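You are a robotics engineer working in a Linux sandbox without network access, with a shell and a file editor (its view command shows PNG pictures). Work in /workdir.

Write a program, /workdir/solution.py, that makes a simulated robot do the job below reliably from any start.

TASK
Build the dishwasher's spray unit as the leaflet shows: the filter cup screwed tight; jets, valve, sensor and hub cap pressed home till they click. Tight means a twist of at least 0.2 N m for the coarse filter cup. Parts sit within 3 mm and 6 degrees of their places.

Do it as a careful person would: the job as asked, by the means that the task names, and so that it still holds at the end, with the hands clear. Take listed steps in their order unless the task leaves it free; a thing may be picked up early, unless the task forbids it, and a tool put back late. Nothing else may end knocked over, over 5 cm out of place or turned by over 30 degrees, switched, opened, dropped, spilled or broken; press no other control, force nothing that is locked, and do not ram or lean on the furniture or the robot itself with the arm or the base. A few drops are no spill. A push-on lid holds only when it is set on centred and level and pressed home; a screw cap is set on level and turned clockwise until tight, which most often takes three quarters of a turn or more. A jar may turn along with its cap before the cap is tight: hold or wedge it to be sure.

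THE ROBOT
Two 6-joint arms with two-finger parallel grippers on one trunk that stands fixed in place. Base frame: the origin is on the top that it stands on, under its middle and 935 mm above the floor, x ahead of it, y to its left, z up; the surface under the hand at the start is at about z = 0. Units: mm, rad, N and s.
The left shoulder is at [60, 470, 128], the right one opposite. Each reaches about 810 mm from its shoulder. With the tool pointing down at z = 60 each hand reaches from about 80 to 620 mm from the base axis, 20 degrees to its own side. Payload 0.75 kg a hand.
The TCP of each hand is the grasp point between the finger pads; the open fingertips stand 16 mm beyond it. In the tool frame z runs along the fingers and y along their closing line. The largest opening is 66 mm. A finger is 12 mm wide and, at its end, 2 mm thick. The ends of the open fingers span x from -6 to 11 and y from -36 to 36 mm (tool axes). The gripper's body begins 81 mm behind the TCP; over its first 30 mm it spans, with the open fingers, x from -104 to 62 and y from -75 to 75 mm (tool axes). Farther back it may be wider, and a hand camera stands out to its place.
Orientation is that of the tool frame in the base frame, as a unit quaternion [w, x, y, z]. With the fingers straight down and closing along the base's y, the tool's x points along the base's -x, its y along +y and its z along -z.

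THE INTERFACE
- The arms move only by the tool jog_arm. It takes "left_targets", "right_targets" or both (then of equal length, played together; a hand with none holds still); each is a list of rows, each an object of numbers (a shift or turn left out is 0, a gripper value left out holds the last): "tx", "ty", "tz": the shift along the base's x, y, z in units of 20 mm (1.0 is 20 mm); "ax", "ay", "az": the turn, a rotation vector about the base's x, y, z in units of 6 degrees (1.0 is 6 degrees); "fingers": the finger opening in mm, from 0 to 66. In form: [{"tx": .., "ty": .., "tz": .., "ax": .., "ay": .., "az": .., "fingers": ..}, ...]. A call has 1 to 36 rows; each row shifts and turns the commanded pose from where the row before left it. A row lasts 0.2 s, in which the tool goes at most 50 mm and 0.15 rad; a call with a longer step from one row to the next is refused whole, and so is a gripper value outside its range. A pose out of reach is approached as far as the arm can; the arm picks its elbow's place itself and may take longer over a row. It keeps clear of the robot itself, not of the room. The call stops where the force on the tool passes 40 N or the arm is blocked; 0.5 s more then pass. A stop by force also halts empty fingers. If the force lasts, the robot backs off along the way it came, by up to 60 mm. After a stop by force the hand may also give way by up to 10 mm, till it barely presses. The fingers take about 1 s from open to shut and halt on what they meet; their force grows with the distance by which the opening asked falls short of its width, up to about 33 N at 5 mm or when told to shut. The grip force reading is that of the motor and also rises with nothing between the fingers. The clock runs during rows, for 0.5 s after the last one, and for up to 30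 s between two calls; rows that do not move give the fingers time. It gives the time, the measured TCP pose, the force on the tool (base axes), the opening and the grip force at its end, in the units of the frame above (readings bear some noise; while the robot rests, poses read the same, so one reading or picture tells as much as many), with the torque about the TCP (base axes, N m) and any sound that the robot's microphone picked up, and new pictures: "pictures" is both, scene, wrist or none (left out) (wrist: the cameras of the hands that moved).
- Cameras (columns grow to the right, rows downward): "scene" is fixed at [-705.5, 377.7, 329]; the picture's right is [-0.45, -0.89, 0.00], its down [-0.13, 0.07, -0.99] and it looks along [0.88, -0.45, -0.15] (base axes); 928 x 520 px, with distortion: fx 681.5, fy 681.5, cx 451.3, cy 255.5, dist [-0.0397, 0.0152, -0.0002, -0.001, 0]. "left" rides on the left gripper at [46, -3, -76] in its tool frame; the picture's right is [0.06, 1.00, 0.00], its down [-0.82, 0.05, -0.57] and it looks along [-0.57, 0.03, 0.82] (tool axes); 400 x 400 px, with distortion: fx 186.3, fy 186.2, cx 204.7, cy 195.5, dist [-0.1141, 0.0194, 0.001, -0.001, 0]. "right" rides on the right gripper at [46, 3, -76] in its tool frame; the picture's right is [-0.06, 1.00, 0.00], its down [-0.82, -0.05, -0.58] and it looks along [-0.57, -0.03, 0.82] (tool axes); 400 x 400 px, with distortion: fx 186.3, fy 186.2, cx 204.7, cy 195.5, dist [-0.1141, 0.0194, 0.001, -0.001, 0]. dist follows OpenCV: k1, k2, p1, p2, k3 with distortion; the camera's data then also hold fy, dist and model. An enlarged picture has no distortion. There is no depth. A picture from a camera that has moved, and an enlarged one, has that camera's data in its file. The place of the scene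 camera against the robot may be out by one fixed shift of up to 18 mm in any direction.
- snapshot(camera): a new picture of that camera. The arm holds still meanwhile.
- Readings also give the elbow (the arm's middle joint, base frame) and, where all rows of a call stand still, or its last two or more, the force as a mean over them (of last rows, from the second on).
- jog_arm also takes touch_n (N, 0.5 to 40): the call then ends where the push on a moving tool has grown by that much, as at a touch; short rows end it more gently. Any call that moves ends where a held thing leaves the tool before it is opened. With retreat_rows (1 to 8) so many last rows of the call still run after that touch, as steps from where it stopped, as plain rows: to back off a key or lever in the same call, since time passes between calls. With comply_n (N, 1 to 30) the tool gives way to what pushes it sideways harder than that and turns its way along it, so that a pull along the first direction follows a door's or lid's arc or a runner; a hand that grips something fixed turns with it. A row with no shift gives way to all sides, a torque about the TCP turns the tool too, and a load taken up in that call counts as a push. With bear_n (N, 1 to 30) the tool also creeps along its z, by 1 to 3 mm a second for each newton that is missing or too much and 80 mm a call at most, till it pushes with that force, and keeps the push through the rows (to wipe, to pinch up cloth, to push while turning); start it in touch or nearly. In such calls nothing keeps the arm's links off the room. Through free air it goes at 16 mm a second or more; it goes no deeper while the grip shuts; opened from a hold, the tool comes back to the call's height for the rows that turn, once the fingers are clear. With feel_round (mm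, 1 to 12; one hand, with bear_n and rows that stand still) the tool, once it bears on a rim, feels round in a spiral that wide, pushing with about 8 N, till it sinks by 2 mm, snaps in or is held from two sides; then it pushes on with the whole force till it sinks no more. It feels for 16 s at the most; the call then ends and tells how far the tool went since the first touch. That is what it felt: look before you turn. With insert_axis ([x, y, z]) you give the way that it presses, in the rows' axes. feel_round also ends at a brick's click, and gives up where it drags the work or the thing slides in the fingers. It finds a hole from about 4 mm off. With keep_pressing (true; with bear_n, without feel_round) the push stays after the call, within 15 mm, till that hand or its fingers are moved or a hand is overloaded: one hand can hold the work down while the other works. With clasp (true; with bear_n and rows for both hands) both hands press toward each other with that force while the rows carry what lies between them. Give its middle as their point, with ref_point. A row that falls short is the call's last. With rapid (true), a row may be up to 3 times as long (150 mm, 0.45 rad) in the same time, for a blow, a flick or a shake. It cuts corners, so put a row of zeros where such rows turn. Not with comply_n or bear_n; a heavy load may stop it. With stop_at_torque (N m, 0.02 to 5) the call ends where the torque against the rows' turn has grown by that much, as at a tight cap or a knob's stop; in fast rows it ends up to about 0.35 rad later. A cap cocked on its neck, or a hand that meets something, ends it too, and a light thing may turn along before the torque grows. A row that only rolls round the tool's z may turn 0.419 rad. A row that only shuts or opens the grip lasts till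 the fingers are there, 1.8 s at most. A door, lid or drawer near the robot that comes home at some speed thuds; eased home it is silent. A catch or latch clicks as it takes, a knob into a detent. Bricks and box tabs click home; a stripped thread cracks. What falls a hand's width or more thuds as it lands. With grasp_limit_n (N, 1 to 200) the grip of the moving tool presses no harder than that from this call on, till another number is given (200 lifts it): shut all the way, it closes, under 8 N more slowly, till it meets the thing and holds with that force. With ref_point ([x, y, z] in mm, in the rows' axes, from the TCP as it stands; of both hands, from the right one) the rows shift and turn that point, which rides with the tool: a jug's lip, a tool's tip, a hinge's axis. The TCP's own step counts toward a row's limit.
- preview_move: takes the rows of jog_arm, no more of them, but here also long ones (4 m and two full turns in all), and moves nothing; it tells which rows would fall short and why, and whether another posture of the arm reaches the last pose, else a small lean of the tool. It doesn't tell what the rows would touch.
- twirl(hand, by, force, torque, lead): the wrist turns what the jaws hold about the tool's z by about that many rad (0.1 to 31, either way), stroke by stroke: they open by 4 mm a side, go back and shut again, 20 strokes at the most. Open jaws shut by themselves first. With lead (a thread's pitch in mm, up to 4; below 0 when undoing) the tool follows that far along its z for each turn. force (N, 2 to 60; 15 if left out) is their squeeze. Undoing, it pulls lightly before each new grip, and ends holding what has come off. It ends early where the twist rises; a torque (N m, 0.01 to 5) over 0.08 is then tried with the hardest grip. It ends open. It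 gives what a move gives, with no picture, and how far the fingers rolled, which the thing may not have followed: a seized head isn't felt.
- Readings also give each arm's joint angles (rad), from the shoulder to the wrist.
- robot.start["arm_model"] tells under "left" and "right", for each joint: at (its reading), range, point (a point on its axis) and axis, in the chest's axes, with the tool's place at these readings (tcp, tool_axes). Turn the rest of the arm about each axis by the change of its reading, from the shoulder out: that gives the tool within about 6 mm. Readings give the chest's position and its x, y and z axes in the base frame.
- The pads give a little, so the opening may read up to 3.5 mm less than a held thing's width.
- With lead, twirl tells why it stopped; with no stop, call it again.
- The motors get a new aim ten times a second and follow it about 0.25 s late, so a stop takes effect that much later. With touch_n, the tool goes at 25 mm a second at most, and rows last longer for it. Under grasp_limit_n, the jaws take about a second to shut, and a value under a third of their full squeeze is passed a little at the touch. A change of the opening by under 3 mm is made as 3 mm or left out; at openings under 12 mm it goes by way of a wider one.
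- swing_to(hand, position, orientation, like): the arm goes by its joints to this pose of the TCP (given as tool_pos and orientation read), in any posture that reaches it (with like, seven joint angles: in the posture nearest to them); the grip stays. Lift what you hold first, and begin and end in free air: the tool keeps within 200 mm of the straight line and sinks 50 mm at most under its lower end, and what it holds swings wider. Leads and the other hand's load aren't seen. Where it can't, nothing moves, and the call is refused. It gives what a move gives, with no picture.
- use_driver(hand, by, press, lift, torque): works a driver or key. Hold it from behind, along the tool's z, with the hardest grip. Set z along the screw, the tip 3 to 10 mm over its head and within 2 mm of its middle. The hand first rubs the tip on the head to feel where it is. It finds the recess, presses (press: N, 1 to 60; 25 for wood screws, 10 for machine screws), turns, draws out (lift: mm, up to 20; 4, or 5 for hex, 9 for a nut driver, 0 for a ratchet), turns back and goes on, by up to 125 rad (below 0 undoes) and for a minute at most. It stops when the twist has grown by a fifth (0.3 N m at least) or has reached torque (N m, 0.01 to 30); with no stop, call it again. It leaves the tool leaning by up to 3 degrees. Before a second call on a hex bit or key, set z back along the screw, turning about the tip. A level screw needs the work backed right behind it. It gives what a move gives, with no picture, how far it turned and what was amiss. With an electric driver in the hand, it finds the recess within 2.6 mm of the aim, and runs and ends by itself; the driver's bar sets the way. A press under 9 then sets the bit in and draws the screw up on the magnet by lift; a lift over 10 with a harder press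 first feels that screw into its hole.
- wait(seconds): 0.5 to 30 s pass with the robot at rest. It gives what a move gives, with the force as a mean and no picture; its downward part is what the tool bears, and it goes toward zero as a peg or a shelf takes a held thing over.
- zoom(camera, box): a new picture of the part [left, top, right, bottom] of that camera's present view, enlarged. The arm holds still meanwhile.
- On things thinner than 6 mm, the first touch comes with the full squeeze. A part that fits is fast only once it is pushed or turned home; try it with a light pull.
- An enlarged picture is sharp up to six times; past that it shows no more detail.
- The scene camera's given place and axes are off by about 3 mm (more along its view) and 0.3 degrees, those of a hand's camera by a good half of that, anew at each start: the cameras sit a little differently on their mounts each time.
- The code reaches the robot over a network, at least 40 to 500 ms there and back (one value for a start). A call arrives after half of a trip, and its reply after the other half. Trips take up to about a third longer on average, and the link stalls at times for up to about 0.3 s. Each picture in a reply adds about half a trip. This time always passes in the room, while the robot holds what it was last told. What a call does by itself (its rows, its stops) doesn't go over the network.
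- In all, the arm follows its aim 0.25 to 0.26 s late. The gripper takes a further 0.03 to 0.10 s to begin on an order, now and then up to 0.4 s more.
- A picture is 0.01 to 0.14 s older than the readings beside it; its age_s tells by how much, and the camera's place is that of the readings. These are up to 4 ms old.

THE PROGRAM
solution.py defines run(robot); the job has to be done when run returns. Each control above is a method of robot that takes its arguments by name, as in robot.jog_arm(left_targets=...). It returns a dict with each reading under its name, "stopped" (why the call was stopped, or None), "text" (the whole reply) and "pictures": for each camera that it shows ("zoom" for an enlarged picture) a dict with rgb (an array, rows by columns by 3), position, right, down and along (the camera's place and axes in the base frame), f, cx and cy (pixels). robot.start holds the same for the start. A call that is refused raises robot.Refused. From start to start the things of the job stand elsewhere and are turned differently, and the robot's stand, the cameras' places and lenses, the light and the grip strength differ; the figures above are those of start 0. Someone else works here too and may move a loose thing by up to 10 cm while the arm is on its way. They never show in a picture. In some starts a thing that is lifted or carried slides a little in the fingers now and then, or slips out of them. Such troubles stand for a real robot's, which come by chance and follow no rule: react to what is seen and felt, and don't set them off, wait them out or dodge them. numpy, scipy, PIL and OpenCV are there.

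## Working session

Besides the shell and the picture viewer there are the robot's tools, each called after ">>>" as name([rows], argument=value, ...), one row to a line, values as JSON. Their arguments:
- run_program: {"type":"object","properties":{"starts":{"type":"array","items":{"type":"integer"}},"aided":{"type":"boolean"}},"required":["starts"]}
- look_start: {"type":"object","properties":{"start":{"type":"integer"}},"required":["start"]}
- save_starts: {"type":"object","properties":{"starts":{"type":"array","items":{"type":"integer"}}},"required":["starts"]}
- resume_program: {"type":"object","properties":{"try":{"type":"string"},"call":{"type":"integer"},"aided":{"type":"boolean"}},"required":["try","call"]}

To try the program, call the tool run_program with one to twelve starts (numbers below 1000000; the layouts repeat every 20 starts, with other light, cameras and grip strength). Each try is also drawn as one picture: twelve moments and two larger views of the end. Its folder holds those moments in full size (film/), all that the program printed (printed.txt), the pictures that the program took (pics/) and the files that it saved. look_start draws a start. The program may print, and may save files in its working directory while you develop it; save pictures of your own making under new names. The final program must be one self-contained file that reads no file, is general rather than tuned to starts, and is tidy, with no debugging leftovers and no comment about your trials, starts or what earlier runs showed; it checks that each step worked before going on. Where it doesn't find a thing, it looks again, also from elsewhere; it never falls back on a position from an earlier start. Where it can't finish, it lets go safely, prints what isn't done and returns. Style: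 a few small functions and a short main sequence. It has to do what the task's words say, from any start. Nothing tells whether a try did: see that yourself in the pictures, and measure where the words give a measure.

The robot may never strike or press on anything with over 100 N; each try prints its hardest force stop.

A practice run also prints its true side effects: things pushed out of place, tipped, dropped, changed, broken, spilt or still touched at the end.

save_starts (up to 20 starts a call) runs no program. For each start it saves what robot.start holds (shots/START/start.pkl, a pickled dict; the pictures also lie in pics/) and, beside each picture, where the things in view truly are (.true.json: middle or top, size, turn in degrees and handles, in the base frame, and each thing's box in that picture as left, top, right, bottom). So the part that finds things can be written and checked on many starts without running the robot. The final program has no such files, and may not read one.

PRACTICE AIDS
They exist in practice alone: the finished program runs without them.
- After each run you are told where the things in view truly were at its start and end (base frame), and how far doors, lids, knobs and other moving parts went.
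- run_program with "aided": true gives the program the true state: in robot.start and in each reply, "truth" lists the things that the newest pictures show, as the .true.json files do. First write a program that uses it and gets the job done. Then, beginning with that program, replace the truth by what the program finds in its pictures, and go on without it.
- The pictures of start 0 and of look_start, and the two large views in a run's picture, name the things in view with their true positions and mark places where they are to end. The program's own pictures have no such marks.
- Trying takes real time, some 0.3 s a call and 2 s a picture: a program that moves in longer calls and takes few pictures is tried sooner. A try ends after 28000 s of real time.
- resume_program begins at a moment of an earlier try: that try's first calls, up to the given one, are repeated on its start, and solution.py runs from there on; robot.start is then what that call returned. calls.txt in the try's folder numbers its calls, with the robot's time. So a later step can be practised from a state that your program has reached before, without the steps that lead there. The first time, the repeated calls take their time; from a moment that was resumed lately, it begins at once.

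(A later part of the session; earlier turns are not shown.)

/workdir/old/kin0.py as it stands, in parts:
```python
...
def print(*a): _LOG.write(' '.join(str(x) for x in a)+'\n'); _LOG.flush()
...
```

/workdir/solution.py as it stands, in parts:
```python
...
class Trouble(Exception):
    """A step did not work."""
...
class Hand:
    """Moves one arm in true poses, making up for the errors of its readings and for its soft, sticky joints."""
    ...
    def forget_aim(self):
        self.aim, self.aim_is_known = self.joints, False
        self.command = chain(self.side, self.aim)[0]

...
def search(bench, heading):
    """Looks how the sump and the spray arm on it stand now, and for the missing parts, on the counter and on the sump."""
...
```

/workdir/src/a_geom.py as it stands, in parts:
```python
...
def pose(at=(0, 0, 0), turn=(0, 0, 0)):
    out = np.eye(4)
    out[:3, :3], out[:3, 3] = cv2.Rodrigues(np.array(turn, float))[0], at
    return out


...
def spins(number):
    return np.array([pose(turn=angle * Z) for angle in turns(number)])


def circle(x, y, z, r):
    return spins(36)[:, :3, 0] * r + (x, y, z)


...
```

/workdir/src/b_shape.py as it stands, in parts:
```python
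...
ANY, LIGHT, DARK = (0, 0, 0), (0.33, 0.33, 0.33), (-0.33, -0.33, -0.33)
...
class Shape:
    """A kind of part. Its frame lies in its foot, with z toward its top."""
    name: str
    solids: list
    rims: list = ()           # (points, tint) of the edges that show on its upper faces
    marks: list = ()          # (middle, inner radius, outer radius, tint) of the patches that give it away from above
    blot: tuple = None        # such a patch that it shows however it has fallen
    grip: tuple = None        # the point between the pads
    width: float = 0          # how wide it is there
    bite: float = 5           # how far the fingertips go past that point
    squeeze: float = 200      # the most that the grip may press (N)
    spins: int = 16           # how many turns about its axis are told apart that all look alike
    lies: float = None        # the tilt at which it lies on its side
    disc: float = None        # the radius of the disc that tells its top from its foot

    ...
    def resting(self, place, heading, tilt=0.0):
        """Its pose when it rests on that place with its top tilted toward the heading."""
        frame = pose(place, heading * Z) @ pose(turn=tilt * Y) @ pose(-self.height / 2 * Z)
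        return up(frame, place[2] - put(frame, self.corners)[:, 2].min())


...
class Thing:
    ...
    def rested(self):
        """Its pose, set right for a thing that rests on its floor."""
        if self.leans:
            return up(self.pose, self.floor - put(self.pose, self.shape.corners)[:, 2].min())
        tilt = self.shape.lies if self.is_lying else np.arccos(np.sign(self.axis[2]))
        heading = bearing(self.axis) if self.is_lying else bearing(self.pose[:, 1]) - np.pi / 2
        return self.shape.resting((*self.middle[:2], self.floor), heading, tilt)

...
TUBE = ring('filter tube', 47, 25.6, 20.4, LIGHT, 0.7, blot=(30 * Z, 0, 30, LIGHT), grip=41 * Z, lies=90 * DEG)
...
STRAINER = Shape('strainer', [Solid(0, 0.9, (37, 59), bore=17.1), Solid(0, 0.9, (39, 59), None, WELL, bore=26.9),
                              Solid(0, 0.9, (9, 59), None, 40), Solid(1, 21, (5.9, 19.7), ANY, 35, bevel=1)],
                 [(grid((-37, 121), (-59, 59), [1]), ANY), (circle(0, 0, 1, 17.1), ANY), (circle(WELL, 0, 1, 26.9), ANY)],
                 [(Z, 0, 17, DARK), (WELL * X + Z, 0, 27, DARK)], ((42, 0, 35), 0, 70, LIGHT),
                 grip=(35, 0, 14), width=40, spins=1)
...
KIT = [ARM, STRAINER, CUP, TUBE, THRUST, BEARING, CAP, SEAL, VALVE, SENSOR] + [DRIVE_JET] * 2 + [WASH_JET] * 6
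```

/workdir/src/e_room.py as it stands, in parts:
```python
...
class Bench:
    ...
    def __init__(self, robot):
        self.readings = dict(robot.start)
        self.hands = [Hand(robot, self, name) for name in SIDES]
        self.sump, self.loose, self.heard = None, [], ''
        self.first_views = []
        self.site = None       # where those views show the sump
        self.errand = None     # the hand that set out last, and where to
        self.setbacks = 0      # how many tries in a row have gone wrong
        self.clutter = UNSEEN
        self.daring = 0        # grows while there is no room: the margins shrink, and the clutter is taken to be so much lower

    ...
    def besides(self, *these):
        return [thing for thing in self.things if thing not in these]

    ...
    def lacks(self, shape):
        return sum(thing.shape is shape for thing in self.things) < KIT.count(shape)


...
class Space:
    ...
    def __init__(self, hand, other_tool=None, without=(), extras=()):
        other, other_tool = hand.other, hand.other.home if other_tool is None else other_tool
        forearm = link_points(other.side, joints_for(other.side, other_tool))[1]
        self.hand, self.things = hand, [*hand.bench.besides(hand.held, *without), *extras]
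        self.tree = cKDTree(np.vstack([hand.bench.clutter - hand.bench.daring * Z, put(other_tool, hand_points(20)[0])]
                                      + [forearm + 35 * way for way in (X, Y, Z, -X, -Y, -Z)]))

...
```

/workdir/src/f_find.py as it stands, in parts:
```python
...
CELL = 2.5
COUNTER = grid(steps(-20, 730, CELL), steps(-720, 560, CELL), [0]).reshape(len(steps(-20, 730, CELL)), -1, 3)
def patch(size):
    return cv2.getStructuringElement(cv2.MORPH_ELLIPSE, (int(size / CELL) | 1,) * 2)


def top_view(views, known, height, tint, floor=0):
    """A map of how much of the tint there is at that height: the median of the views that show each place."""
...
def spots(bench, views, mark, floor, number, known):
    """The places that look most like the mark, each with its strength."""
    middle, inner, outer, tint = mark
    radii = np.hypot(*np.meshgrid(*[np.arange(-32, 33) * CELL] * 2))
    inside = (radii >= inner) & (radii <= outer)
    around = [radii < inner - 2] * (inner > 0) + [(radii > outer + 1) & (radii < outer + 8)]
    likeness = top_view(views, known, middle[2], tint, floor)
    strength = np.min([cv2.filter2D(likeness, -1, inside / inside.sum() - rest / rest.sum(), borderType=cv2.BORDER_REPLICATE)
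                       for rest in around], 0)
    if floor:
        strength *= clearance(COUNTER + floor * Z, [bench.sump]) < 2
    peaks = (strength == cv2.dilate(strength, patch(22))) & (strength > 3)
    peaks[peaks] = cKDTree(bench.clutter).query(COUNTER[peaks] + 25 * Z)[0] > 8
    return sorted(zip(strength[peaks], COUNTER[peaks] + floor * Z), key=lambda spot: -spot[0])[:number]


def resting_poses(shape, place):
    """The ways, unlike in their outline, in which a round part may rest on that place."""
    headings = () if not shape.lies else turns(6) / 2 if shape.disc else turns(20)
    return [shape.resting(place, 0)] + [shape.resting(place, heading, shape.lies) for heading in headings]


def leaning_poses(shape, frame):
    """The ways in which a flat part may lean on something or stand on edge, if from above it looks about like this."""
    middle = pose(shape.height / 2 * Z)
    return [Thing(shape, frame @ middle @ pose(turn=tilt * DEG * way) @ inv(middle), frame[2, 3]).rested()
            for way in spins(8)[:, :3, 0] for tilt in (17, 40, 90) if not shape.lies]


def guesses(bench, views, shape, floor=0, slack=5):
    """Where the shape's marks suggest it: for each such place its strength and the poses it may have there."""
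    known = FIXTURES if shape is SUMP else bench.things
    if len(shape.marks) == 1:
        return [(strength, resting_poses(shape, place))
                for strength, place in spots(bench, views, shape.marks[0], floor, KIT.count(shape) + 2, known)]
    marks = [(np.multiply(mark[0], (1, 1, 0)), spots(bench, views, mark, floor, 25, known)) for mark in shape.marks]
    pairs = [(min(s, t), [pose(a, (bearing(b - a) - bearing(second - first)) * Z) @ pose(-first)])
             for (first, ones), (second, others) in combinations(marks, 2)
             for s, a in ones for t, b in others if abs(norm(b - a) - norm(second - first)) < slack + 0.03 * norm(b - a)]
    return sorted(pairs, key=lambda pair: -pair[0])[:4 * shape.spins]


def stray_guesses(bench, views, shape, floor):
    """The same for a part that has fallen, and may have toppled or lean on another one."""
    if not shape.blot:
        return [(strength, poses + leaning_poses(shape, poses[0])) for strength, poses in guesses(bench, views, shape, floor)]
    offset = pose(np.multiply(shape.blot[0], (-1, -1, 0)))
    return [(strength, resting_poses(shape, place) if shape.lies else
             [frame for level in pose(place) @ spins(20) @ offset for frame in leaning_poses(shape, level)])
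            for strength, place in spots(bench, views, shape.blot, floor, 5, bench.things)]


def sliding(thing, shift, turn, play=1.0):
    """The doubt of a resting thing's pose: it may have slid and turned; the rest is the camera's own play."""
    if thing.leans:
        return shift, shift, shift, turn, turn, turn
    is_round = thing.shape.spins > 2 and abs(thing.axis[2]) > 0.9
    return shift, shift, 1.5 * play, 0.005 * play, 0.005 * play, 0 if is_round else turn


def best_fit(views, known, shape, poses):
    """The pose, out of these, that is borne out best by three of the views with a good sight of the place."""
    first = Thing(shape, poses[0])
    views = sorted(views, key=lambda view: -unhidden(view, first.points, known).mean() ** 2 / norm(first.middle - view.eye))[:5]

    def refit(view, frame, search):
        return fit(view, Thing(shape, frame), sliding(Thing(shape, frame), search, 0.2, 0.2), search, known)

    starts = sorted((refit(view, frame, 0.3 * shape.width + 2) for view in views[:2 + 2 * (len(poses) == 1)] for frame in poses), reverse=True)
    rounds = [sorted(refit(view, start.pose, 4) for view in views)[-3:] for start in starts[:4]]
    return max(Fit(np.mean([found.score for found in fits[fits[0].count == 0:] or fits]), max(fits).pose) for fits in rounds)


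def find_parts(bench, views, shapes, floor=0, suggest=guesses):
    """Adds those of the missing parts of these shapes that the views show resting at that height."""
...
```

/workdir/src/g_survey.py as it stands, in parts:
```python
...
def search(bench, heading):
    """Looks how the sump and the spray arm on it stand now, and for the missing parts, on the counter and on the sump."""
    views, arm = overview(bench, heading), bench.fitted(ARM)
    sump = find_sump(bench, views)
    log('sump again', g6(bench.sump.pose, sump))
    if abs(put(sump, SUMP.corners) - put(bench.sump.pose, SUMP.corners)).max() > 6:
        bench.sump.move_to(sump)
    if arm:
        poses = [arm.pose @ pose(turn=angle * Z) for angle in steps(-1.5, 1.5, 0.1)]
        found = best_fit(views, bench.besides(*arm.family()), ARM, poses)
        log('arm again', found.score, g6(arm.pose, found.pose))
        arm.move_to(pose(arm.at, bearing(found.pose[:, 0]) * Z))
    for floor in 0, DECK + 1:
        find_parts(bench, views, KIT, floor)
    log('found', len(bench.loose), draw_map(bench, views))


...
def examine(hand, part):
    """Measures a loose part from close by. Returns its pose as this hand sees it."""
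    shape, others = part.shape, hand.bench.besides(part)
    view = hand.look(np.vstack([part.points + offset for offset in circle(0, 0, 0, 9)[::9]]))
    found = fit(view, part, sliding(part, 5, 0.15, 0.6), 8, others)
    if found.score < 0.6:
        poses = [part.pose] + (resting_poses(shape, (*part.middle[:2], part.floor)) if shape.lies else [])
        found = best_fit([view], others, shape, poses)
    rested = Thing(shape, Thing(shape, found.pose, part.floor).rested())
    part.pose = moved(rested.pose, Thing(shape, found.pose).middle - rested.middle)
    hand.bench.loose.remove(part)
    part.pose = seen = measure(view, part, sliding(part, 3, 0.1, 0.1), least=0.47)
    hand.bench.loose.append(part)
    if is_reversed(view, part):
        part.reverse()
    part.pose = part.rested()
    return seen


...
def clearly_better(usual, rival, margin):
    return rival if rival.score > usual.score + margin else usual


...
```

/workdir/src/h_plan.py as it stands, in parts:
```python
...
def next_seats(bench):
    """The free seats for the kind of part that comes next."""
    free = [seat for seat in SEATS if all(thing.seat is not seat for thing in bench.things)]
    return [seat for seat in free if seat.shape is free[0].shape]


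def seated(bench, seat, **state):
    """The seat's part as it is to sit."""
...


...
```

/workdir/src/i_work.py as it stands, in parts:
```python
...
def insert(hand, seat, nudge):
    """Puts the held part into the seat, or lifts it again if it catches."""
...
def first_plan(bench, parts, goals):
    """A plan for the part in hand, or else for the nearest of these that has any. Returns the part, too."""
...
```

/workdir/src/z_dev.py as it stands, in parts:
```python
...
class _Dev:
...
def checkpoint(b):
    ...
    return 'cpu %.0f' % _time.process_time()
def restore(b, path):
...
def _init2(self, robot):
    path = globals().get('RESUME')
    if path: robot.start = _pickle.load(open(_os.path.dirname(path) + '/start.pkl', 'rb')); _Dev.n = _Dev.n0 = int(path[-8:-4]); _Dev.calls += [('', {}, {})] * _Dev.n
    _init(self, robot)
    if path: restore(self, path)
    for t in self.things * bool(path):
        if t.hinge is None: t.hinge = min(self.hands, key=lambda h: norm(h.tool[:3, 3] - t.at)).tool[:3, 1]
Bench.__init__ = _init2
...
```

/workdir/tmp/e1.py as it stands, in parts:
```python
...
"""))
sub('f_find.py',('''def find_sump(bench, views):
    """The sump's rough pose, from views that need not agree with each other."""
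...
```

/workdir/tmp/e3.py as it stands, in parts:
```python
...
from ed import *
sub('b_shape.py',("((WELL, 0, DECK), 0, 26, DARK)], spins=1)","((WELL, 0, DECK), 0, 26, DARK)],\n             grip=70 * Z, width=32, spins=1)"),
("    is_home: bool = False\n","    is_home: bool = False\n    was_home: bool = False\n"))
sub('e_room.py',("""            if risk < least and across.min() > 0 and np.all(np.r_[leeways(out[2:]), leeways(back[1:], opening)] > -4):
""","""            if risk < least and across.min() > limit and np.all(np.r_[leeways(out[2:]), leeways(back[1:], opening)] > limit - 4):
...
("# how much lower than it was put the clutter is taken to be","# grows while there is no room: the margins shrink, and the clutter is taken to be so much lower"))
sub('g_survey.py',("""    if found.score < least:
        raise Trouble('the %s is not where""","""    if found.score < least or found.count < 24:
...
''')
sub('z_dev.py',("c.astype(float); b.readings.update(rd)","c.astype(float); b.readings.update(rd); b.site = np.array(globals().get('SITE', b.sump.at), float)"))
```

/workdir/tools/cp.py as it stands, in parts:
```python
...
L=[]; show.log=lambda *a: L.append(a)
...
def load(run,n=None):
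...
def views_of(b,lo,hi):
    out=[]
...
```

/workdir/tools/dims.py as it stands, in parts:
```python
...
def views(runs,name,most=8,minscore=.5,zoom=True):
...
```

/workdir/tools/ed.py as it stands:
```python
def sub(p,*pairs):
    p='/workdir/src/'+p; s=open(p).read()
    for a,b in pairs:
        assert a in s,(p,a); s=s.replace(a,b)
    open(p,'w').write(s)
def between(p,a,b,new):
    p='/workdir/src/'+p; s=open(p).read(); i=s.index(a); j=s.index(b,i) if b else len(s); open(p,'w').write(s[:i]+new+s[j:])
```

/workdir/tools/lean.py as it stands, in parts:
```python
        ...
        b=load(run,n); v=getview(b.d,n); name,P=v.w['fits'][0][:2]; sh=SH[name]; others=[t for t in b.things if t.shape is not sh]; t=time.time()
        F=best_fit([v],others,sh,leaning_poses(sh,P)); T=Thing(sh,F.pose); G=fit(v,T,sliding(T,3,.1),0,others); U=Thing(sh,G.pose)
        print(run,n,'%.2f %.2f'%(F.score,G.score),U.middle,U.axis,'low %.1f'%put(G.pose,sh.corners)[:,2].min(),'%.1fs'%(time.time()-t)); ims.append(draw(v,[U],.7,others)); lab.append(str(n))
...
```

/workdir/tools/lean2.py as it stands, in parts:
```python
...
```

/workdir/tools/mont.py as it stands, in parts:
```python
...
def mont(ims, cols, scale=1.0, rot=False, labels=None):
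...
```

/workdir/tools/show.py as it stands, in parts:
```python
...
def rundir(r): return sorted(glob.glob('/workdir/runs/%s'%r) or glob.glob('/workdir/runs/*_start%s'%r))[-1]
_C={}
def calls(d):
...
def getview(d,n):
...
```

View /workdir/tmp/a.png

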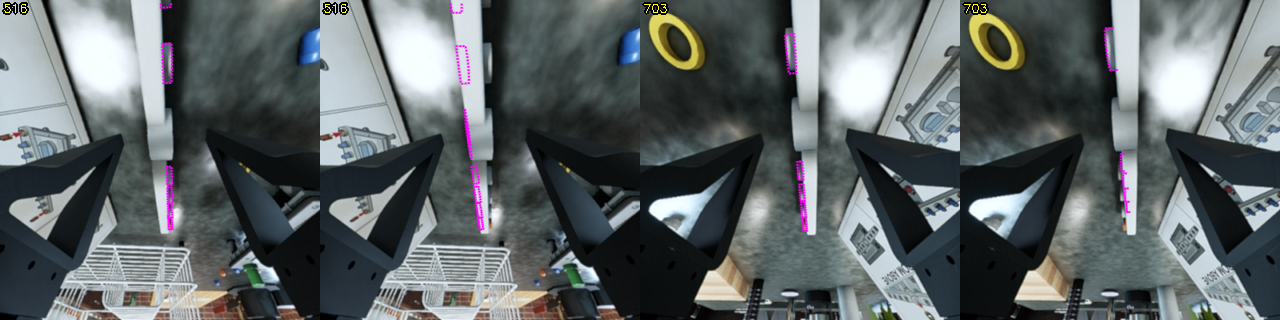

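```bash
cd /workdir && python3 - <<'E'
import sys; sys.path.insert(0,'tools')
from ed import *
between('f_find.py','def leaning_poses(','def guesses(','''def leaning_poses(part):
    """The ways in which a flat part may lean on something, about where it is taken to be."""
    middle = pose(part.shape.height / 2 * Z)
    return [Thing(part.shape, part.pose @ middle @ pose(turn=tilt * way) @ inv(middle), part.floor).rested()
            for way in spins(8)[:, :3, 0] for tilt in (0.3, 0.7)]


''')
between('f_find.py','def stray_guesses(','def sliding(','''def stray_guesses(bench, views, shape, floor):
    """Where its blot suggests a part that has fallen, and may have toppled or lean on another one."""
    offset = pose(np.multiply(shape.blot[0], (-1, -1, 0)))
    return [(strength, resting_poses(shape, place) if shape.lies else
             [frame for level in pose(place) @ spins(20) @ offset for frame in leaning_poses(Thing(shape, level, floor))])
            for strength, place in spots(bench, views, shape.blot, floor, 5, bench.things)]


''')
sub('g_survey.py',
('''        find_parts(bench, views, KIT, floor)
''','''        find_parts(bench, views, KIT, floor)
    find_parts(bench, views, [shape for shape in KIT if shape.blot], suggest=stray_guesses)
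'''),
('''        found = best_fit([view], others, shape, poses)
''','''        found = best_fit([view], others, shape, poses)
    if found.score < 0.6 and not shape.lies:
        found = clearly_better(found, best_fit([view], others, shape, leaning_poses(part)), 0.2)
'''))
sub('e_room.py',
('''        self.hand, self.things = hand, [*hand.bench.besides(hand.held, *without), *extras]
''','''        slight = [part for part in hand.bench.loose if part.shape.height < hand.bench.daring]
        self.hand, self.things = hand, [*hand.bench.besides(hand.held, *without, *slight), *extras]
'''),
("the margins shrink, and the clutter is taken to be so much lower","margins shrink, and clutter and loose parts count as so much lower"))
E
cat > tmp/t.py <<'E'
import sys; sys.path.insert(0,'/workdir/tools')
from cp import *
def tryplan(b):
    seats=next_seats(b); L.clear(); t=time.time()
    try: first_plan(b,[p for p in b.loose if p.shape is seats[0].shape],[seated(b,s) for s in seats]); print(b.d[-7:],b.daring,L[-1],'%.0fs'%(time.time()-t))
    except Trouble as e: print(b.d[-7:],b.daring,e)
b=load('036_start69',1086)
for b.daring in 0,27: tryplan(b)
b=load('031_start62',655); tryplan(b)
for run,n in ('036_start64',410),('036_start78',555):
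    b=load(run,n); v=getview(b.d,n); h=next(h for h in b.hands if h.name==v.w['hand']); v.hand=h; h.look=lambda *a:v
    p=next(p for p in b.loose if p.shape.name==v.w['fits'][0][0]); examine(h,p); print(p.middle,p.axis); tryplan(b);examine(h,p); print(p.middle,p.axis)
for run,sh,lo,hi in ('036_start67',TUBE,138,175),('036_start72',STRAINER,259,294),('036_start75',STRAINER,292,329):
    b=load(run,hi); b.loose=[t for t in b.loose if t.shape is not sh]; V=views_of(b,lo,hi)
    for f in 0,45: find_parts(b,V,[sh],f)
    print(b.lacks(sh)); find_parts(b,V,[sh],0,stray_guesses); tryplan(b)
E
timeout 570 python3 tmp/t.py; cat tools/refind.py
```

```text
start69 0 no way to take the wash jet to its place
start69 27 ('plan', 'wash jet', 5.633380930165639, '(390,129,158) > L39 > seat85') 1s
start62 0 ('plan', 'wash jet', 11.760990201260245, '(353,323,171) > L90 > (155,135,-59) > R52 > seat85') 11s
[ 346.24 -290.34   10.58] [-0.02  0.34  0.94]
start64 0 ('plan', 'bearing ring', 0.6445451895039993, '(346,-290,up) > R0 > seat0') 0s
[ 346.24 -290.34   10.57] [-0.02  0.34  0.94]
[ 345.92 -256.32   12.48] [-0.5   0.43  0.76]
start78 0 ('plan', 'thrust ring', 5.18964735868481, '(345,-256,up) > R33 > seat0') 0s
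[ 345.91 -256.32   12.5 ] [-0.5   0.43  0.76]
False
start67 0 ('plan', 'filter tube', 2.8040203026767223, '(481,-224,-76) > R45 > seat82') 0s
True
start72 0 ('plan', 'strainer', 2.0358043078196535, '(387,-318,up) > R18 > seat0') 0s
True
start75 0 ('plan', 'strainer', 0.8616619422625246, '(325,-278,up) > R18 > seat0') 0s
"""refind.py GLOB: redo the survey's finding offline; maps -> tmp/a.png"""
import sys; sys.path.insert(0,'/workdir/tools')
from cp import *
ims=[]
for d in sorted(sum([glob.glob('/workdir/runs/'+g) for g in sys.argv[1:]],[])):
    n=int(sorted(glob.glob(d+'/s0*.pkl'))[0][-8:-4]); b=load(d.split('/')[-1],n); V=views_of(b,1,n); b.loose=[]; b.clutter=UNSEEN; L.clear(); t=time.time()
    find_parts(b,V,[ARM]); b.clutter=find_clutter(V,b.things); find_parts(b,V,KIT)
    print(d[-12:],len(b.loose),[s.name for s in dict.fromkeys(KIT) if b.lacks(s)],'%.0fs'%(time.time()-t),flush=True)
    o=''
    for sh in dict.fromkeys(KIT):
        c=[a for a in L if a[1]==sh.name and a[5]]; k=KIT.count(sh); f=lambda a:'%d/%d'%(a[2],a[3]*100); w=lambda a:a[2]*a[3]**4
        if len(c)>=k and (c[k-1][3]<.62 or c[k-1][2]<15 or len(c)>k and w(c[k])>.25*w(c[k-1])): o+=' %s %s (%s)'%(sh.name,f(c[k-1]),f(c[k]) if len(c)>k else '')
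    if o: print('     ',o)
    im=cv2.cvtColor(np.clip(top_view(V,[],10,LIGHT),0,255).astype(np.uint8),cv2.COLOR_GRAY2BGR); px=lambda p: ((p[:,:2]-COUNTER[0,0,:2])/CELL).round().astype(np.int32)
    u=px(b.clutter)
    for k in (0,1): im[np.maximum(u[:,0]-k,0),u[:,1]]=im[np.maximum(u[:,0]-k,0),np.maximum(u[:,1]-1,0)]=np.c_[255*(b.clutter[:,2]<110),0*u[:,0],255*(b.clutter[:,2]>60)]
    for p in b.things:
        for so in p.shape.solids: cv2.polylines(im,[cv2.convexHull(px(put(p.pose,so.corners()))[:,::-1].copy())],True,(0,255,0))
    ims.append(np.ascontiguousarray(im[::-1,::-1]))
cv2.imwrite('/workdir/tmp/a.png',mont(ims,3))
```

```bash
cd /workdir && python3 - <<'E'
import sys; sys.path.insert(0,'tools')
from ed import *
between('f_find.py','def stray_guesses(','def sliding(','''def fallen_guesses(bench, views, shape, floor):
    """Those guesses, and where the shape's blot suggests that it has toppled or leans on something."""
    guessed = guesses(bench, views, shape, floor)
    for strength, place in spots(bench, views, shape.blot, 0, 5, bench.things) if shape.blot and not floor else []:
        levels = pose(place) @ spins(20) @ pose(np.multiply(shape.blot[0], (-1, -1, 0)))
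        leanings = (frame for level in levels for frame in leaning_poses(Thing(shape, level)))
        guessed.append((strength, resting_poses(shape, place) if shape.lies else list(leanings)))
    return guessed


''')
sub('g_survey.py',
('''        find_parts(bench, views, KIT, floor)
    find_parts(bench, views, [shape for shape in KIT if shape.blot], suggest=stray_guesses)
''','''        find_parts(bench, views, KIT, floor, fallen_guesses)
'''))
E
sed -i 's/stray_guesses/fallen_guesses/' tools/lean2.py
cat > tmp/t.py <<'E'
import sys; sys.path.insert(0,'/workdir/tools')
from cp import *
for d in sorted(sum([glob.glob('/workdir/runs/'+g) for g in sys.argv[1:]],[])):
    n=int(sorted(glob.glob(d+'/s0*.pkl'))[0][-8:-4]); b=load(d.split('/')[-1],n); V=views_of(b,1,n); old=next(t for t in b.loose if t.shape is TUBE); b.loose=[t for t in b.loose if t.shape in KIT[:3]]; L.clear()
    find_parts(b,V,[TUBE]); T=b.loose[-1]; lie=best_fit(V,b.besides(T),TUBE,resting_poses(TUBE,(*T.middle[:2],0))[1:])
    print(d[-2:],T.shape is TUBE and not T.is_lying,'%.1f'%norm(T.middle-old.middle),' '.join('%d/%d'%(a[2],a[3]*100) for a in L),'lying %.2f'%lie.score,end='; ',flush=True); show._C.clear()
E
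(timeout 570 python3 tmp/t.py '031*' '036*' > tmp/l1.txt 2>&1 & (timeout 400 python3 tmp/t.py '028*' '030*'; python3 tools/lean2.py 67) > tmp/l2.txt 2>&1; wait); cat tmp/l1.txt tmp/l2.txt
```

```text
48 True 0.1 76/73 29/62 lying 0.64; 49 True 0.1 81/76 lying 0.54; 50 True 0.0 82/71 25/62 24/57 lying 0.54; 52 True 0.2 71/66 lying 0.61; 53 True 0.1 76/66 27/42 lying 0.44; 54 True 0.1 84/78 lying 0.54; 56 True 0.0 80/68 lying 0.46; 59 True 0.0 93/75 lying 0.56; 60 True 0.1 94/83 lying 0.59; 61 True 0.0 72/62 lying 0.49; 62 True 0.0 107/76 lying 0.57; 63 True 0.0 84/76 lying 0.52; 64 True 0.0 78/68 lying 0.46; 65 True 0.1 81/65 lying 0.49; 66 True 0.2 87/75 lying 0.56; 67 True 0.0 83/67 25/42 28/36 lying 0.47; 68 True 0.1 75/72 lying 0.62; 69 True 0.1 74/69 lying 0.49; 70 True 0.0 79/71 lying 0.59; 71 True 0.0 82/67 25/44 lying 0.58; 72 False 4.4 59/72 19/36 lying 0.73; 75 True 0.0 85/76 lying 0.56; 77 True 0.1 83/77 lying 0.64; 78 True 0.0 69/75 lying 0.65; 36 True 0.0 72/79 lying 0.57; 37 True 0.4 95/65 lying 0.47; 38 True 0.0 65/66 lying 0.54; 39 True 0.0 98/68 lying 0.49; 40 True 0.1 80/80 lying 0.56; 41 True 0.0 77/75 24/46 lying 0.60; 42 True 0.1 95/74 lying 0.48; 43 True 0.1 85/69 lying 0.52; 44 True 0.1 70/65 lying 0.48; 45 True 0.7 85/68 lying 0.55; 46 True 0.4 71/73 23/34 lying 0.48; 47 True 0.0 98/74 32/38 lying 0.49; 48 True 0.0 79/74 31/59 lying 0.60; 49 True 0.1 83/79 lying 0.52; 50 True 0.0 81/70 26/57 lying 0.53; 51 True 0.0 89/82 lying 0.62; 52 True 2.1 76/67 lying 0.54; 53 True 0.1 79/66 lying 0.47; 54 True 0.8 79/76 lying 0.63; 55 True 0.0 81/79 36/43 lying 0.52; 56 True 0.1 80/68 lying 0.45; 57 True 0.0 81/63 lying 0.45; 58 True 0.1 73/78 23/45 lying 0.62; 59 True 0.3 92/76 lying 0.44; 036_start67 175 ['89 0.87 [ 322. -339.   26.] 1', '43 0.60 [ 599. -354.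   26.] 1', '22 0.50 [ 482. -224.   26.] 1', '32 0.40 [ 316. -489.   26.] 1'] 7s
    [ 0.36 -0.93  0.  ] low 0.1
036_start67 211 ['72 0.85 [ 320. -340.   26.] 1', '27 0.63 [ 636. -469.   26.] 1', '29 0.51 [464. 357.  26.] 1', '27 0.36 [ 314. -467.   26.] 1'] 8s
    [-0.39  0.92 -0.  ] low 0.1
036_start67 249 ['85 0.79 [ 321. -340.   26.] 1', '38 0.51 [563.   4.  26.] 1', '19 0.55 [630. 429.  26.] 1', '37 0.43 [ 74. 374.  26.] 0'] 8s
    [ 0.4  -0.92  0.  ] low 0.1
036_start67 289 ['86 0.87 [ 322. -339.   26.] 1', '38 0.60 [ 603. -360.   26.] 1', '16 0.61 [495. -79.  26.] 1', '24 0.37 [ 342. -484.   26.] 1'] 7s
    [ 0.38 -0.93 -0.  ] low 0.1
```

```bash
cd /workdir && python3 - <<'E'
import sys; sys.path.insert(0,'tools')
from ed import *
sub('f_find.py',
('''        return [(strength, resting_poses(shape, place))
''','''        return [(strength, [shape.resting(place, 0)] if shape.blot else resting_poses(shape, place))
'''))
sub('b_shape.py',("# such a patch that it shows however it has fallen","# such a patch for any pose, if the marks show only while it stands upright"))
sub('z_dev.py',
("""    path = globals().get('RESUME')
""","""    path = globals().get('RESUME')
    if path: path = min(path.split(), key=lambda p: abs(_pickle.load(open(p, 'rb'))[4]['clock'] - robot.start['clock']))
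"""),
("""    if path: restore(self, path)
""","""    if path: restore(self, path)
    if globals().get('FORGET') and not next_seats(self)[0].shape.disc: self.loose = [p for p in self.loose if p.shape is not next_seats(self)[0].shape]; self.setbacks = 1
"""))
E
cat > build.sh <<'E'
# build.sh [checkpoint.pkl ...]
cd /workdir; (cat src/[a-w]_*.py; [ -n "$1" ] && echo "RESUME='$(realpath "$@" | paste -sd' ')'"; cat src/z_dev.py) > solution.py; python3 -m py_compile solution.py
E
grep -h "see filter tube" runs/03[016]*/log.txt | awk 'NF>8{print $6}' | sort | head -8 | paste -sd' '; for r in 64 78 67 72 75; do ls runs/036_start$r | grep '^s0' | tail -9 | head -4 | paste -sd' '; done; ./smoke 031_start62 031_start61
```

```text
0.12 0.22 0.59 0.60 0.61 0.61 0.61 0.62
s0320.pkl s0362.pkl s0408.pkl s0450.pkl
s0427.pkl s0505.pkl s0553.pkl s0591.pkl
s0099.pkl s0126.pkl s0175.pkl s0211.pkl
s0191.pkl s0210.pkl s0258.pkl s0294.pkl
s0262.pkl s0283.pkl s0329.pkl s0365.pkl
The spray unit is built.
The spray unit is built.
# 031_start62
 549 1142.7 END real 141 cpu 140
# 031_start61
 519 1092.5 END real 111 cpu 110
```

```bash
cd /workdir
bash build.sh runs/036_start64/s0408.pkl runs/036_start78/s0553.pkl runs/036_start67/s0175.pkl runs/036_start72/s0258.pkl runs/036_start75/s0329.pkl; printf 'STEPS=2\nFORGET=True\n' >> solution.py
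```

```text
(no output)
```

>>> resume_program(try="036_start67", call=175)

```text
start 67: the program ran to its end; ended at 504 s after 86 calls; force stops 0; side effects: none; picture: runs/038_start67/film.png
truly, at the start (base frame, mm): dishwasher sump middle [291.0, -112.0, 67.0], turned -89.0 degrees; fine filter tube middle [320.0, -272.0, 23.0], turned 104.0 degrees; flat strainer middle [423.0, -473.0, 10.0], turned -94.0 degrees; hub seal middle [357.0, 60.0, 4.0], turned -21.0 degrees; bearing ring middle [235.0, -466.0, 5.0], turned -100.0 degrees; bare spray arm middle [495.0, -205.0, 9.0], turned -91.0 degrees; thrust ring middle [412.0, -265.0, 4.0], turned -80.0 degrees; drain check valve middle [229.0, 87.0, 12.0], turned -96.0 degrees; water sensor middle [293.0, 100.0, 10.0], turned -64.0 degrees; coarse filter cup middle [226.0, -375.0, 26.0], turned 163.0 degrees; wash jet middle [314.0, 249.0, 7.0], turned -175.0 degrees; wash jet middle [300.0, 56.0, 7.0], turned 162.0 degrees; drive jet middle [379.0, 144.0, 7.0], turned -127.0 degrees; wash jet middle [322.0, 206.0, 7.0], turned -61.0 degrees; wash jet middle [324.0, 154.0, 7.0], turned 90.0 degrees; wash jet middle [274.0, 328.0, 7.0], turned 46.0 degrees
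truly, at the end (base frame, mm): dishwasher sump middle [291.0, -112.0, 67.0], turned -89.0 degrees; fine filter tube middle [294.0, -169.0, 35.0], turned 20.0 degrees; flat strainer middle [294.0, -129.0, 55.0], turned -90.0 degrees; hub seal middle [357.0, 60.0, 4.0], turned -21.0 degrees; bearing ring middle [235.0, -466.0, 5.0], turned -100.0 degrees; bare spray arm middle [495.0, -205.0, 9.0], turned -91.0 degrees; drain check valve middle [257.0, -24.0, 57.0], turned -96.0 degrees; water sensor middle [339.0, -23.0, 59.0], turned 158.0 degrees; coarse filter cup middle [226.0, -375.0, 26.0], turned 163.0 degrees; wash jet middle [98.0, -76.0, 7.0], turned 136.0 degrees; wash jet middle [314.0, 249.0, 7.0], turned -175.0 degrees; wash jet middle [351.0, 2.0, 7.0], turned -108.0 degrees; drive jet middle [379.0, 144.0, 7.0], turned -127.0 degrees; wash jet middle [322.0, 206.0, 7.0], turned -61.0 degrees; wash jet middle [324.0, 154.0, 7.0], turned 90.0 degrees; wash jet middle [274.0, 328.0, 7.0], turned 46.0 degrees
The spray unit is built.
```

>>> resume_program(try="036_start72", call=258)

```text
start 72: the program ran to its end; ended at 774 s after 118 calls; force stops 0; side effects: none; picture: runs/039_start72/film.png
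truly, at the start (base frame, mm): dishwasher sump middle [257.0, -123.0, 67.0], turned -100.0 degrees; fine filter tube middle [256.0, -412.0, 23.0], turned 79.0 degrees; flat strainer middle [399.0, -453.0, 10.0], turned -90.0 degrees; hub seal middle [291.0, 64.0, 4.0], turned -6.0 degrees; bearing ring middle [238.0, -319.0, 5.0], turned 82.0 degrees; bare spray arm middle [509.0, -251.0, 9.0], turned -91.0 degrees; thrust ring middle [327.0, -284.0, 4.0], turned 16.0 degrees; drain check valve middle [227.0, 58.0, 12.0], turned -88.0 degrees; water sensor middle [387.0, 321.0, 10.0], turned 169.0 degrees; coarse filter cup middle [392.0, -316.0, 26.0], turned -158.0 degrees; wash jet middle [362.0, 67.0, 7.0], turned 24.0 degrees; wash jet middle [400.0, 259.0, 7.0], turned -55.0 degrees; wash jet middle [168.0, 189.0, 7.0], turned 149.0 degrees; drive jet middle [410.0, -155.0, 7.0], turned 65.0 degrees; wash jet middle [242.0, 222.0, 7.0], turned 22.0 degrees; wash jet middle [249.0, 334.0, 7.0], turned 140.0 degrees
truly, at the end (base frame, mm): dishwasher sump middle [257.0, -123.0, 67.0], turned -100.0 degrees; fine filter tube middle [251.0, -180.0, 35.0], turned 114.0 degrees; flat strainer middle [375.0, -359.0, 43.0], turned -102.0 degrees; hub seal middle [291.0, 64.0, 4.0], turned -6.0 degrees; bearing ring middle [238.0, -319.0, 5.0], turned 82.0 degrees; bare spray arm middle [509.0, -251.0, 9.0], turned -91.0 degrees; thrust ring middle [327.0, -284.0, 4.0], turned 16.0 degrees; drain check valve middle [241.0, -30.0, 57.0], turned -97.0 degrees; water sensor middle [322.0, -44.0, 59.0], turned 158.0 degrees; coarse filter cup middle [394.0, -317.0, 26.0], turned -158.0 degrees; wash jet middle [362.0, 67.0, 7.0], turned 24.0 degrees; wash jet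 middle [400.0, 259.0, 7.0], turned -55.0 degrees; wash jet middle [168.0, 189.0, 7.0], turned 149.0 degrees; drive jet middle [410.0, -155.0, 7.0], turned 65.0 degrees; wash jet middle [242.0, 222.0, 7.0], turned 22.0 degrees; wash jet middle [249.0, 334.0, 7.0], turned 140.0 degrees
Setback: the strainer is not to be found
Setback: the strainer is not to be found
The spray unit is built.
```

>>> resume_program(try="036_start78", call=553)

```text
start 78: the program ran to its end; ended at 1471 s after 100 calls; force stops 0; side effects: none; picture: runs/040_start78/film.png
truly, at the start (base frame, mm): dishwasher sump middle [254.0, -106.0, 67.0], turned 94.0 degrees; fine filter tube middle [429.0, -207.0, 23.0], turned -168.0 degrees; flat strainer middle [394.0, -451.0, 10.0], turned -81.0 degrees; hub seal middle [248.0, 184.0, 4.0], turned 30.0 degrees; bearing ring middle [449.0, -327.0, 5.0], turned 101.0 degrees; bare spray arm middle [527.0, -232.0, 9.0], turned -85.0 degrees; thrust ring middle [288.0, -269.0, 4.0], turned -133.0 degrees; drain check valve middle [225.0, 118.0, 12.0], turned -84.0 degrees; water sensor middle [368.0, 170.0, 10.0], turned 63.0 degrees; coarse filter cup middle [237.0, -423.0, 35.0], turned -88.0 degrees; wash jet middle [414.0, 319.0, 7.0], turned -62.0 degrees; wash jet middle [405.0, -15.0, 7.0], turned -178.0 degrees; wash jet middle [391.0, 56.0, 7.0], turned -37.0 degrees; drive jet middle [306.0, 158.0, 7.0], turned -1.0 degrees; wash jet middle [379.0, 251.0, 7.0], turned -56.0 degrees; wash jet middle [318.0, 47.0, 7.0], turned 104.0 degrees
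truly, at the end (base frame, mm): dishwasher sump middle [253.0, -106.0, 67.0], turned 95.0 degrees; fine filter tube middle [245.0, -49.0, 35.0], turned -141.0 degrees; flat strainer middle [248.0, -89.0, 55.0], turned 95.0 degrees; bare spray arm middle [251.0, -131.0, 109.0], turned -85.0 degrees; thrust ring middle [252.0, -131.0, 122.0], turned -40.0 degrees; drain check valve middle [293.0, -192.0, 58.0], turned 79.0 degrees; water sensor middle [211.0, -199.0, 59.0], turned 140.0 degrees; coarse filter cup middle [245.0, -50.0, 47.0], turned -53.0 degrees; wash jet middle [153.0, 178.0, 7.0], turned 121.0 degrees; wash jet middle [405.0, -15.0, 7.0], turned -178.0 degrees; wash jet middle [391.0, 56.0, 7.0], turned -37.0 degrees; drive jet middle [306.0, 158.0, 7.0], turned -1.0 degrees; wash jet middle [242.0, 226.0, 9.0], turned -31.0 degrees; wash jet middle [200.0, 138.0, 7.0], turned 30.0 degrees; wash jet middle [306.0, 298.0, 7.0], turned 96.0 degrees; drive jet middle [389.0, -87.0, 7.0], turned 15.0 degrees
The spray unit is built.
```

```bash
cd /workdir; grep '\.cand' runs/039_start72/log.txt | tr -s ' ' | cut -d' ' -f2,6- | sed 's/ True//' | paste -sd';' | cut -c1-1800; ./rg 040_start78 590 660 'push|lower|above' 110 | head -14; cat > tmp/t.py <<'E'
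import sys; sys.path.insert(0,'/workdir/tools')
from cp import *
ims=[]
for run,rs in ('039_start72',((259,294),(295,330),(331,368))),('036_start72',((295,330),)):
  for lo,hi in rs:
    b=load(run,hi+3); b.loose=[t for t in b.loose if t.shape is not STRAINER]; V=views_of(b,lo,hi)
    im=cv2.cvtColor(np.uint8(np.clip(top_view(V,b.things,35,LIGHT),0,255)),cv2.COLOR_GRAY2BGR)
    S=spots(b,V,STRAINER.blot,0,12,b.things); print([(int(s),*p[:2].astype(int).tolist()) for s,p in S])
    for i,(s,p) in enumerate(S): cv2.circle(im,tuple(((p[:2]-COUNTER[0,0,:2])/CELL).astype(int)[::-1].tolist()),3,(0,0,255) if i<5 else (0,255,0),-1)
    ims.append(np.ascontiguousarray(im[::-1,::-1]))
cv2.imwrite('/workdir/tmp/a.png',mont(ims,2))
E
python3 tmp/t.py
```

```text
294 39.46 0.60 [ 564.1 -334.5 56.8];294 29.03 0.64 [ 546.8 -278.6 86.3];294 30.30 0.55 [ 392. -308.7 25.3] False;294 33.65 0.44 [ 547. -258.9 10.5];294 32.05 0.32 [ 68. -290. 53.6];294 34.14 0.30 [ 307.8 -340.6 10.5];294 37.22 0.29 [ 37.8 208.1 29.9];294 33.91 0.27 [ 380.6 -630.4 10.5];294 32.84 0.26 [ 379.2 -720.6 10.5];294 25.85 0.44 [ 249.2 -110.3 55.5];294 34.24 0.35 [ 279.4 -115.4 55.5];294 26.40 0.32 [321.1 -61. 55.5];294 37.79 0.23 [322.9 -38.9 55.4] False;335 32.28 0.63 [ 568.5 -178.4 50. ];335 37.75 0.59 [ 564.4 -336.1 57.2];335 27.90 0.61 [ 550.1 -342.2 56.9];335 31.41 0.53 [ 508.8 -339.5 10.5] False;335 32.39 0.41 [ 534.2 -326.3 10.5];335 30.28 0.31 [ 42.9 -328.4 45.9];335 35.16 0.28 [ 79.3 258.8 54. ];335 33.40 0.28 [ 382.2 -722. 10.5];335 34.66 0.26 [ 382.7 -631.2 10.5];335 26.48 0.43 [ 249.5 -110.3 55.5];335 34.74 0.39 [ 279.1 -115.4 55.5];335 26.87 0.29 [321.4 -60.7 55.5];335 38.81 0.22 [323.3 -38.8 55.5] False;376 42.56 0.93 [ 389. -316.6 56.1];376 35.04 0.93 [ 388.4 -317.3 57.1];376 25.03 0.93 [ 388.5 -317.2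 57. ];376 25.91 0.41 [ 457.6 -324.2 60.4];376 24.31 0.39 [ 396.9 -368.1 41.4];376 42.57 0.32 [ 330.4 -316.2 10.5];376 33.61 0.22 [ 371.3 -620.3 10.5];376 35.37 0.18 [ 400.6 -712.2 10.5];376 33.61 0.18 [ 233.1 -575.5 10.5]
591 see thrust ring 0.87 359 [0 0 0 -0.3 0.4 0.6]
591 plan thrust ring 3.39 (346,-256,up) > R33 > seat0
593 see thrust ring 0.86 372 [0 0 0 0.1 0 0 ]
596 at grasp [0.2 0.4 0.3 0 0.1 0.3]
597 grip 27.90 32.90
599 see thrust ring 0.82 350
599 in hand [0.6 0.3 -0.2 -0.3 0.8 -0.3]
599 plan thrust ring 8.66 R32 > (110,-225,up) > R0 > seat0
601 see thrust ring 0.83 350
601 in hand [0 0 0.2 0.1 0.7 0.1]
604 set down [-0.6 0.2 -0.3 0.1 0.2 0.1]
606 plan thrust ring 1.02 (109,-224,up) > R0 > seat0
608 see thrust ring 0.82 366 [0 0 0 0 0 0.]
612 at grasp [-0.6 -0.1 -0.3 -0.1 0.2 0.1]
[(39, 550, -367), (37, 40, 245), (32, 25, -287), (30, 387, -332), (29, 550, -320), (28, 537, -305), (28, 400, -317), (27, 555, -232), (25, 550, -275), (23, 377, -360), (18, 332, -320), (15, 245, -477)]
[(35, 550, -380), (35, 37, 245), (31, 385, -340), (27, 400, -322), (26, 555, -232), (25, 415, -142), (21, 547, -322), (19, 535, -312), (19, 317, -332), (19, 335, -325), (18, 550, -270), (17, 437, -370)]
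[(32, 390, -322), (32, 552, -375), (30, 550, -240), (28, 377, -370), (26, 552, -400), (25, 30, -277), (23, 560, -435), (22, 537, -310), (22, 552, -320), (21, 535, -390), (20, 525, -402), (17, 240, -317)]
[(37, 550, -372), (32, 37, 245), (30, 27, -287), (30, 22, -275), (27, 555, -230), (27, 397, -320), (27, 390, -330), (26, 535, -312), (22, 550, -272), (21, 377, -362), (16, 442, -347), (14, 332, -320)]
```

View /workdir/tmp/a.png

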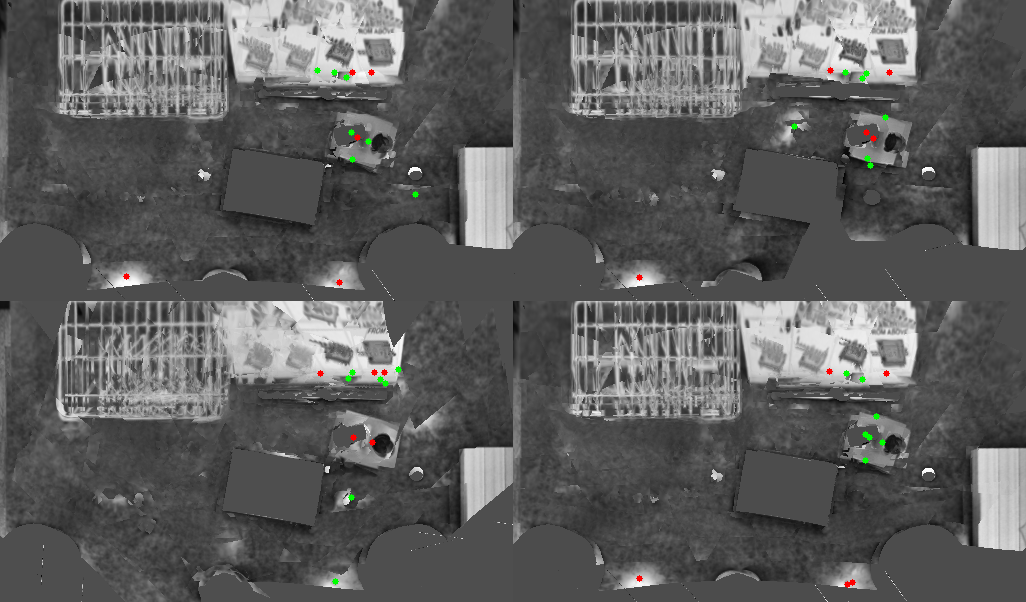

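```bash
cd /workdir && python3 - <<'E'
import sys; sys.path.insert(0,'tools')
from ed import *
sub('f_find.py',("patch(22))","patch(max(22, outer)))"),("+ 25 * Z)[0] > 8","+ 25 * Z)[0] > max(8, outer - 30)"),("shape.blot, 0, 5,","shape.blot, 0, 4,"),
('''    starts = sorted((refit(view, frame, 0.3 * shape.width + 2) for view in views[:2 + 2 * (len(poses) == 1)] for frame in poses), reverse=True)
''','''    reach = 0.3 * (shape.reach if first.leans else shape.width) + 2
    starts = sorted((refit(view, frame, reach) for view in views[:2 + 2 * (len(poses) == 1)] for frame in poses), reverse=True)
'''))
E
(timeout 570 python3 tools/lean2.py 72 > tmp/l1.txt 2>&1 & timeout 570 python3 tools/lean2.py 75 > tmp/l2.txt 2>&1; wait); cat tmp/l1.txt tmp/l2.txt | grep start | cut -c1-150; sed -i 's/leaning_poses(sh,P)/leaning_poses(Thing(sh,P))/' tools/lean.py; python3 tools/lean.py | cut -c1-80
```

```text
036_start72 258 ['42 0.93 [ 387. -318.   57.] 1', '35 0.43 [ 552. -281.   11.] 1', '24 0.46 [ 513. -316.   42.] 1', '18 0.48 [ 266. -317.  101.] 1'] 8
036_start72 294 ['35 0.92 [ 388. -319.   58.] 1', '50 0.54 [ 111. -665.   45.] 1', '38 0.48 [ 391. -313.   11.] 0', '31 0.41 [   5. -259.   51.] 1'] 7
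036_start72 330 ['28 0.89 [ 388. -318.   57.] 1', '33 0.37 [ 46. 308.  94.] 1', '16 0.43 [ 367. -352.   14.] 1', '30 0.30 [ 404. -325.   10.] 0'] 79s
036_start72 366 ['30 0.89 [ 388. -318.   57.] 1', '32 0.43 [ 508. -317.   10.] 0', '37 0.38 [ 35. 239.  54.] 1', '16 0.43 [ 478. -324.   42.] 1'] 81s
036_start75 329 ['32 0.96 [ 326. -279.   26.] 1', '46 0.49 [ 119. -671.   29.] 1', '42 0.39 [ 262. -216.   10.] 1', '29 0.42 [ -50. -276.   46.] 1'] 6
036_start75 365 ['36 0.91 [ 325. -279.   26.] 1', '20 0.91 [ 325. -280.   26.] 1', '37 0.48 [ 335. -280.   10.] 1', '34 0.47 [ 332. -189.   10.] 1'] 8
036_start75 403 ['34 0.92 [ 335. -274.   24.] 1', '20 0.90 [ 338. -276.   22.] 1', '40 0.48 [ 343. -273.   11.] 1', '40 0.38 [ 284. -210.   11.] 1'] 8
036_start75 441 ['32 0.94 [ 338. -276.   25.] 1', '17 0.90 [ 338. -276.   25.] 1', '16 0.60 [ 427. -149.   65.] 1', '35 0.33 [ 285. -257.   10.] 1'] 9
036_start64 410 0.80 0.79 [ 346.23 -290.34   11.12] [-0.02  0.34  0.94] low 0.6 
036_start64 528 0.80 0.80 [ 346.44 -290.67   11.29] [-0.02  0.34  0.94] low 0.7 
036_start64 567 0.13 0.12 [ 722.06 -528.14   15.67] [0.66 0.01 0.75] low 0.3 1.0
036_start64 645 0.80 0.79 [ 346.53 -290.76   11.19] [-0.02  0.34  0.94] low 0.5 
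036_start78 555 0.83 0.84 [ 345.91 -256.32   12.11] [-0.5   0.43  0.76] low -0.4
036_start78 593 0.89 0.89 [ 346.38 -256.31   12.29] [-0.5   0.43  0.75] low -0.2
036_start78 631 0.85 0.85 [ 346.06 -256.28   12.14] [-0.5   0.43  0.76] low -0.3
036_start78 669 0.85 0.85 [ 346.12 -256.31   12.32] [-0.5   0.43  0.75] low -0.2
```

```bash
cd /workdir && python3 - <<'E'
import sys; sys.path.insert(0,'/workdir/tools')
from show import *
for r,n in ('025_start3',430),('028_start39',208),('028_start40',198),('028_start47',1017),('031_start52',521),('031_start61',387),('031_start61',452),('031_start61',583),('031_start62',912),('036_start71',461):
    C=calls(rundir(r)); h=[k[:-8] for k in C[n-1][1] if k.endswith('_targets')][0]
    print(r,[(C[i][2].get(h+'_opening'),C[i][2].get(h+'_gripper_force')) for i in range(n-2,n+1)])
E
```

```text
025_start3 [(43.2, 33.2), (14.6, 0.1), (0.0, 26.2)]
028_start39 [(None, None), (0.0, 25.9), (0.0, 26.0)]
028_start40 [(None, None), (0.0, 23.6), (0.0, 23.3)]
028_start47 [(None, None), (0.0, 22.8), (0.0, 22.4)]
031_start52 [(None, None), (0.0, 25.8), (0.0, 25.8)]
031_start61 [(None, None), (0.0, 22.7), (0.0, 23.1)]
031_start61 [(None, None), (0.0, 25.4), (0.0, 25.4)]
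031_start61 [(12.6, 32.9), (0.0, 25.8), (0.0, 25.5)]
031_start62 [(None, None), (0.0, 25.9), (0.0, 25.3)]
036_start71 [(None, None), (0.0, 22.6), (0.0, 22.7)]
```

```bash
cd /workdir && cat > tools/stress3.py <<'E'
_call = Hand.call
def _call2(self, control, **kw):
    if not hasattr(_Dev, 'rng'): _Dev.rng = np.random.default_rng(int(abs(self.robot.start['left_tool_pos'][0]) * 10) + int(abs(self.robot.start['right_tool_pos'][1]) * 1000) + int(self.robot.start['pictures']['left']['rgb'].sum()))
    rows = kw.get(self.name + '_targets'); stack = [f.name for f in _tb.extract_stack()]
    if self.held and rows and len(rows) > 7 and 'free_hands' not in stack and not self.bench.setbacks and _Dev.rng.random() < (.022 if self.held.shape.disc else .05):
        k = int(_Dev.rng.integers(2, len(rows) - 2)); rows[k]['fingers'] = min(self.opening + 12, 66.0)
        log('DROP', self.held.shape.name, k, len(rows), [s for s in stack if s in ('travel', 'lower', 'pick', 'set_down', 'enters')]); _call(self, control, **{self.name + '_targets': rows[:k + 3]})
        log('DROPPED at', self.held.middle); self.forget_aim(); raise Trouble('forced drop of ' + self.held.shape.name)
    return _call(self, control, **kw)
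Hand.call = _call2
def print(*a):
    import builtins
    if a[0] != 'Setback:': builtins.print(*(str(x)[:30] for x in a))
E
./smoke 031_start48 031_start50 && rm -rf old/src_v10 && cp -r src old/src_v10 && bash build.sh && cat tools/stress3.py >> solution.py && python3 -m py_compile solution.py
```

```text
The spray unit is built.
Setback: no clear way for the left hand
The spray unit is built.
# 031_start48
 530 1078.8 END real 96 cpu 96
# 031_start50
 407  814.9 TROUBLE no clear way for the left hand
 542 1103.0 END real 167 cpu 167
```

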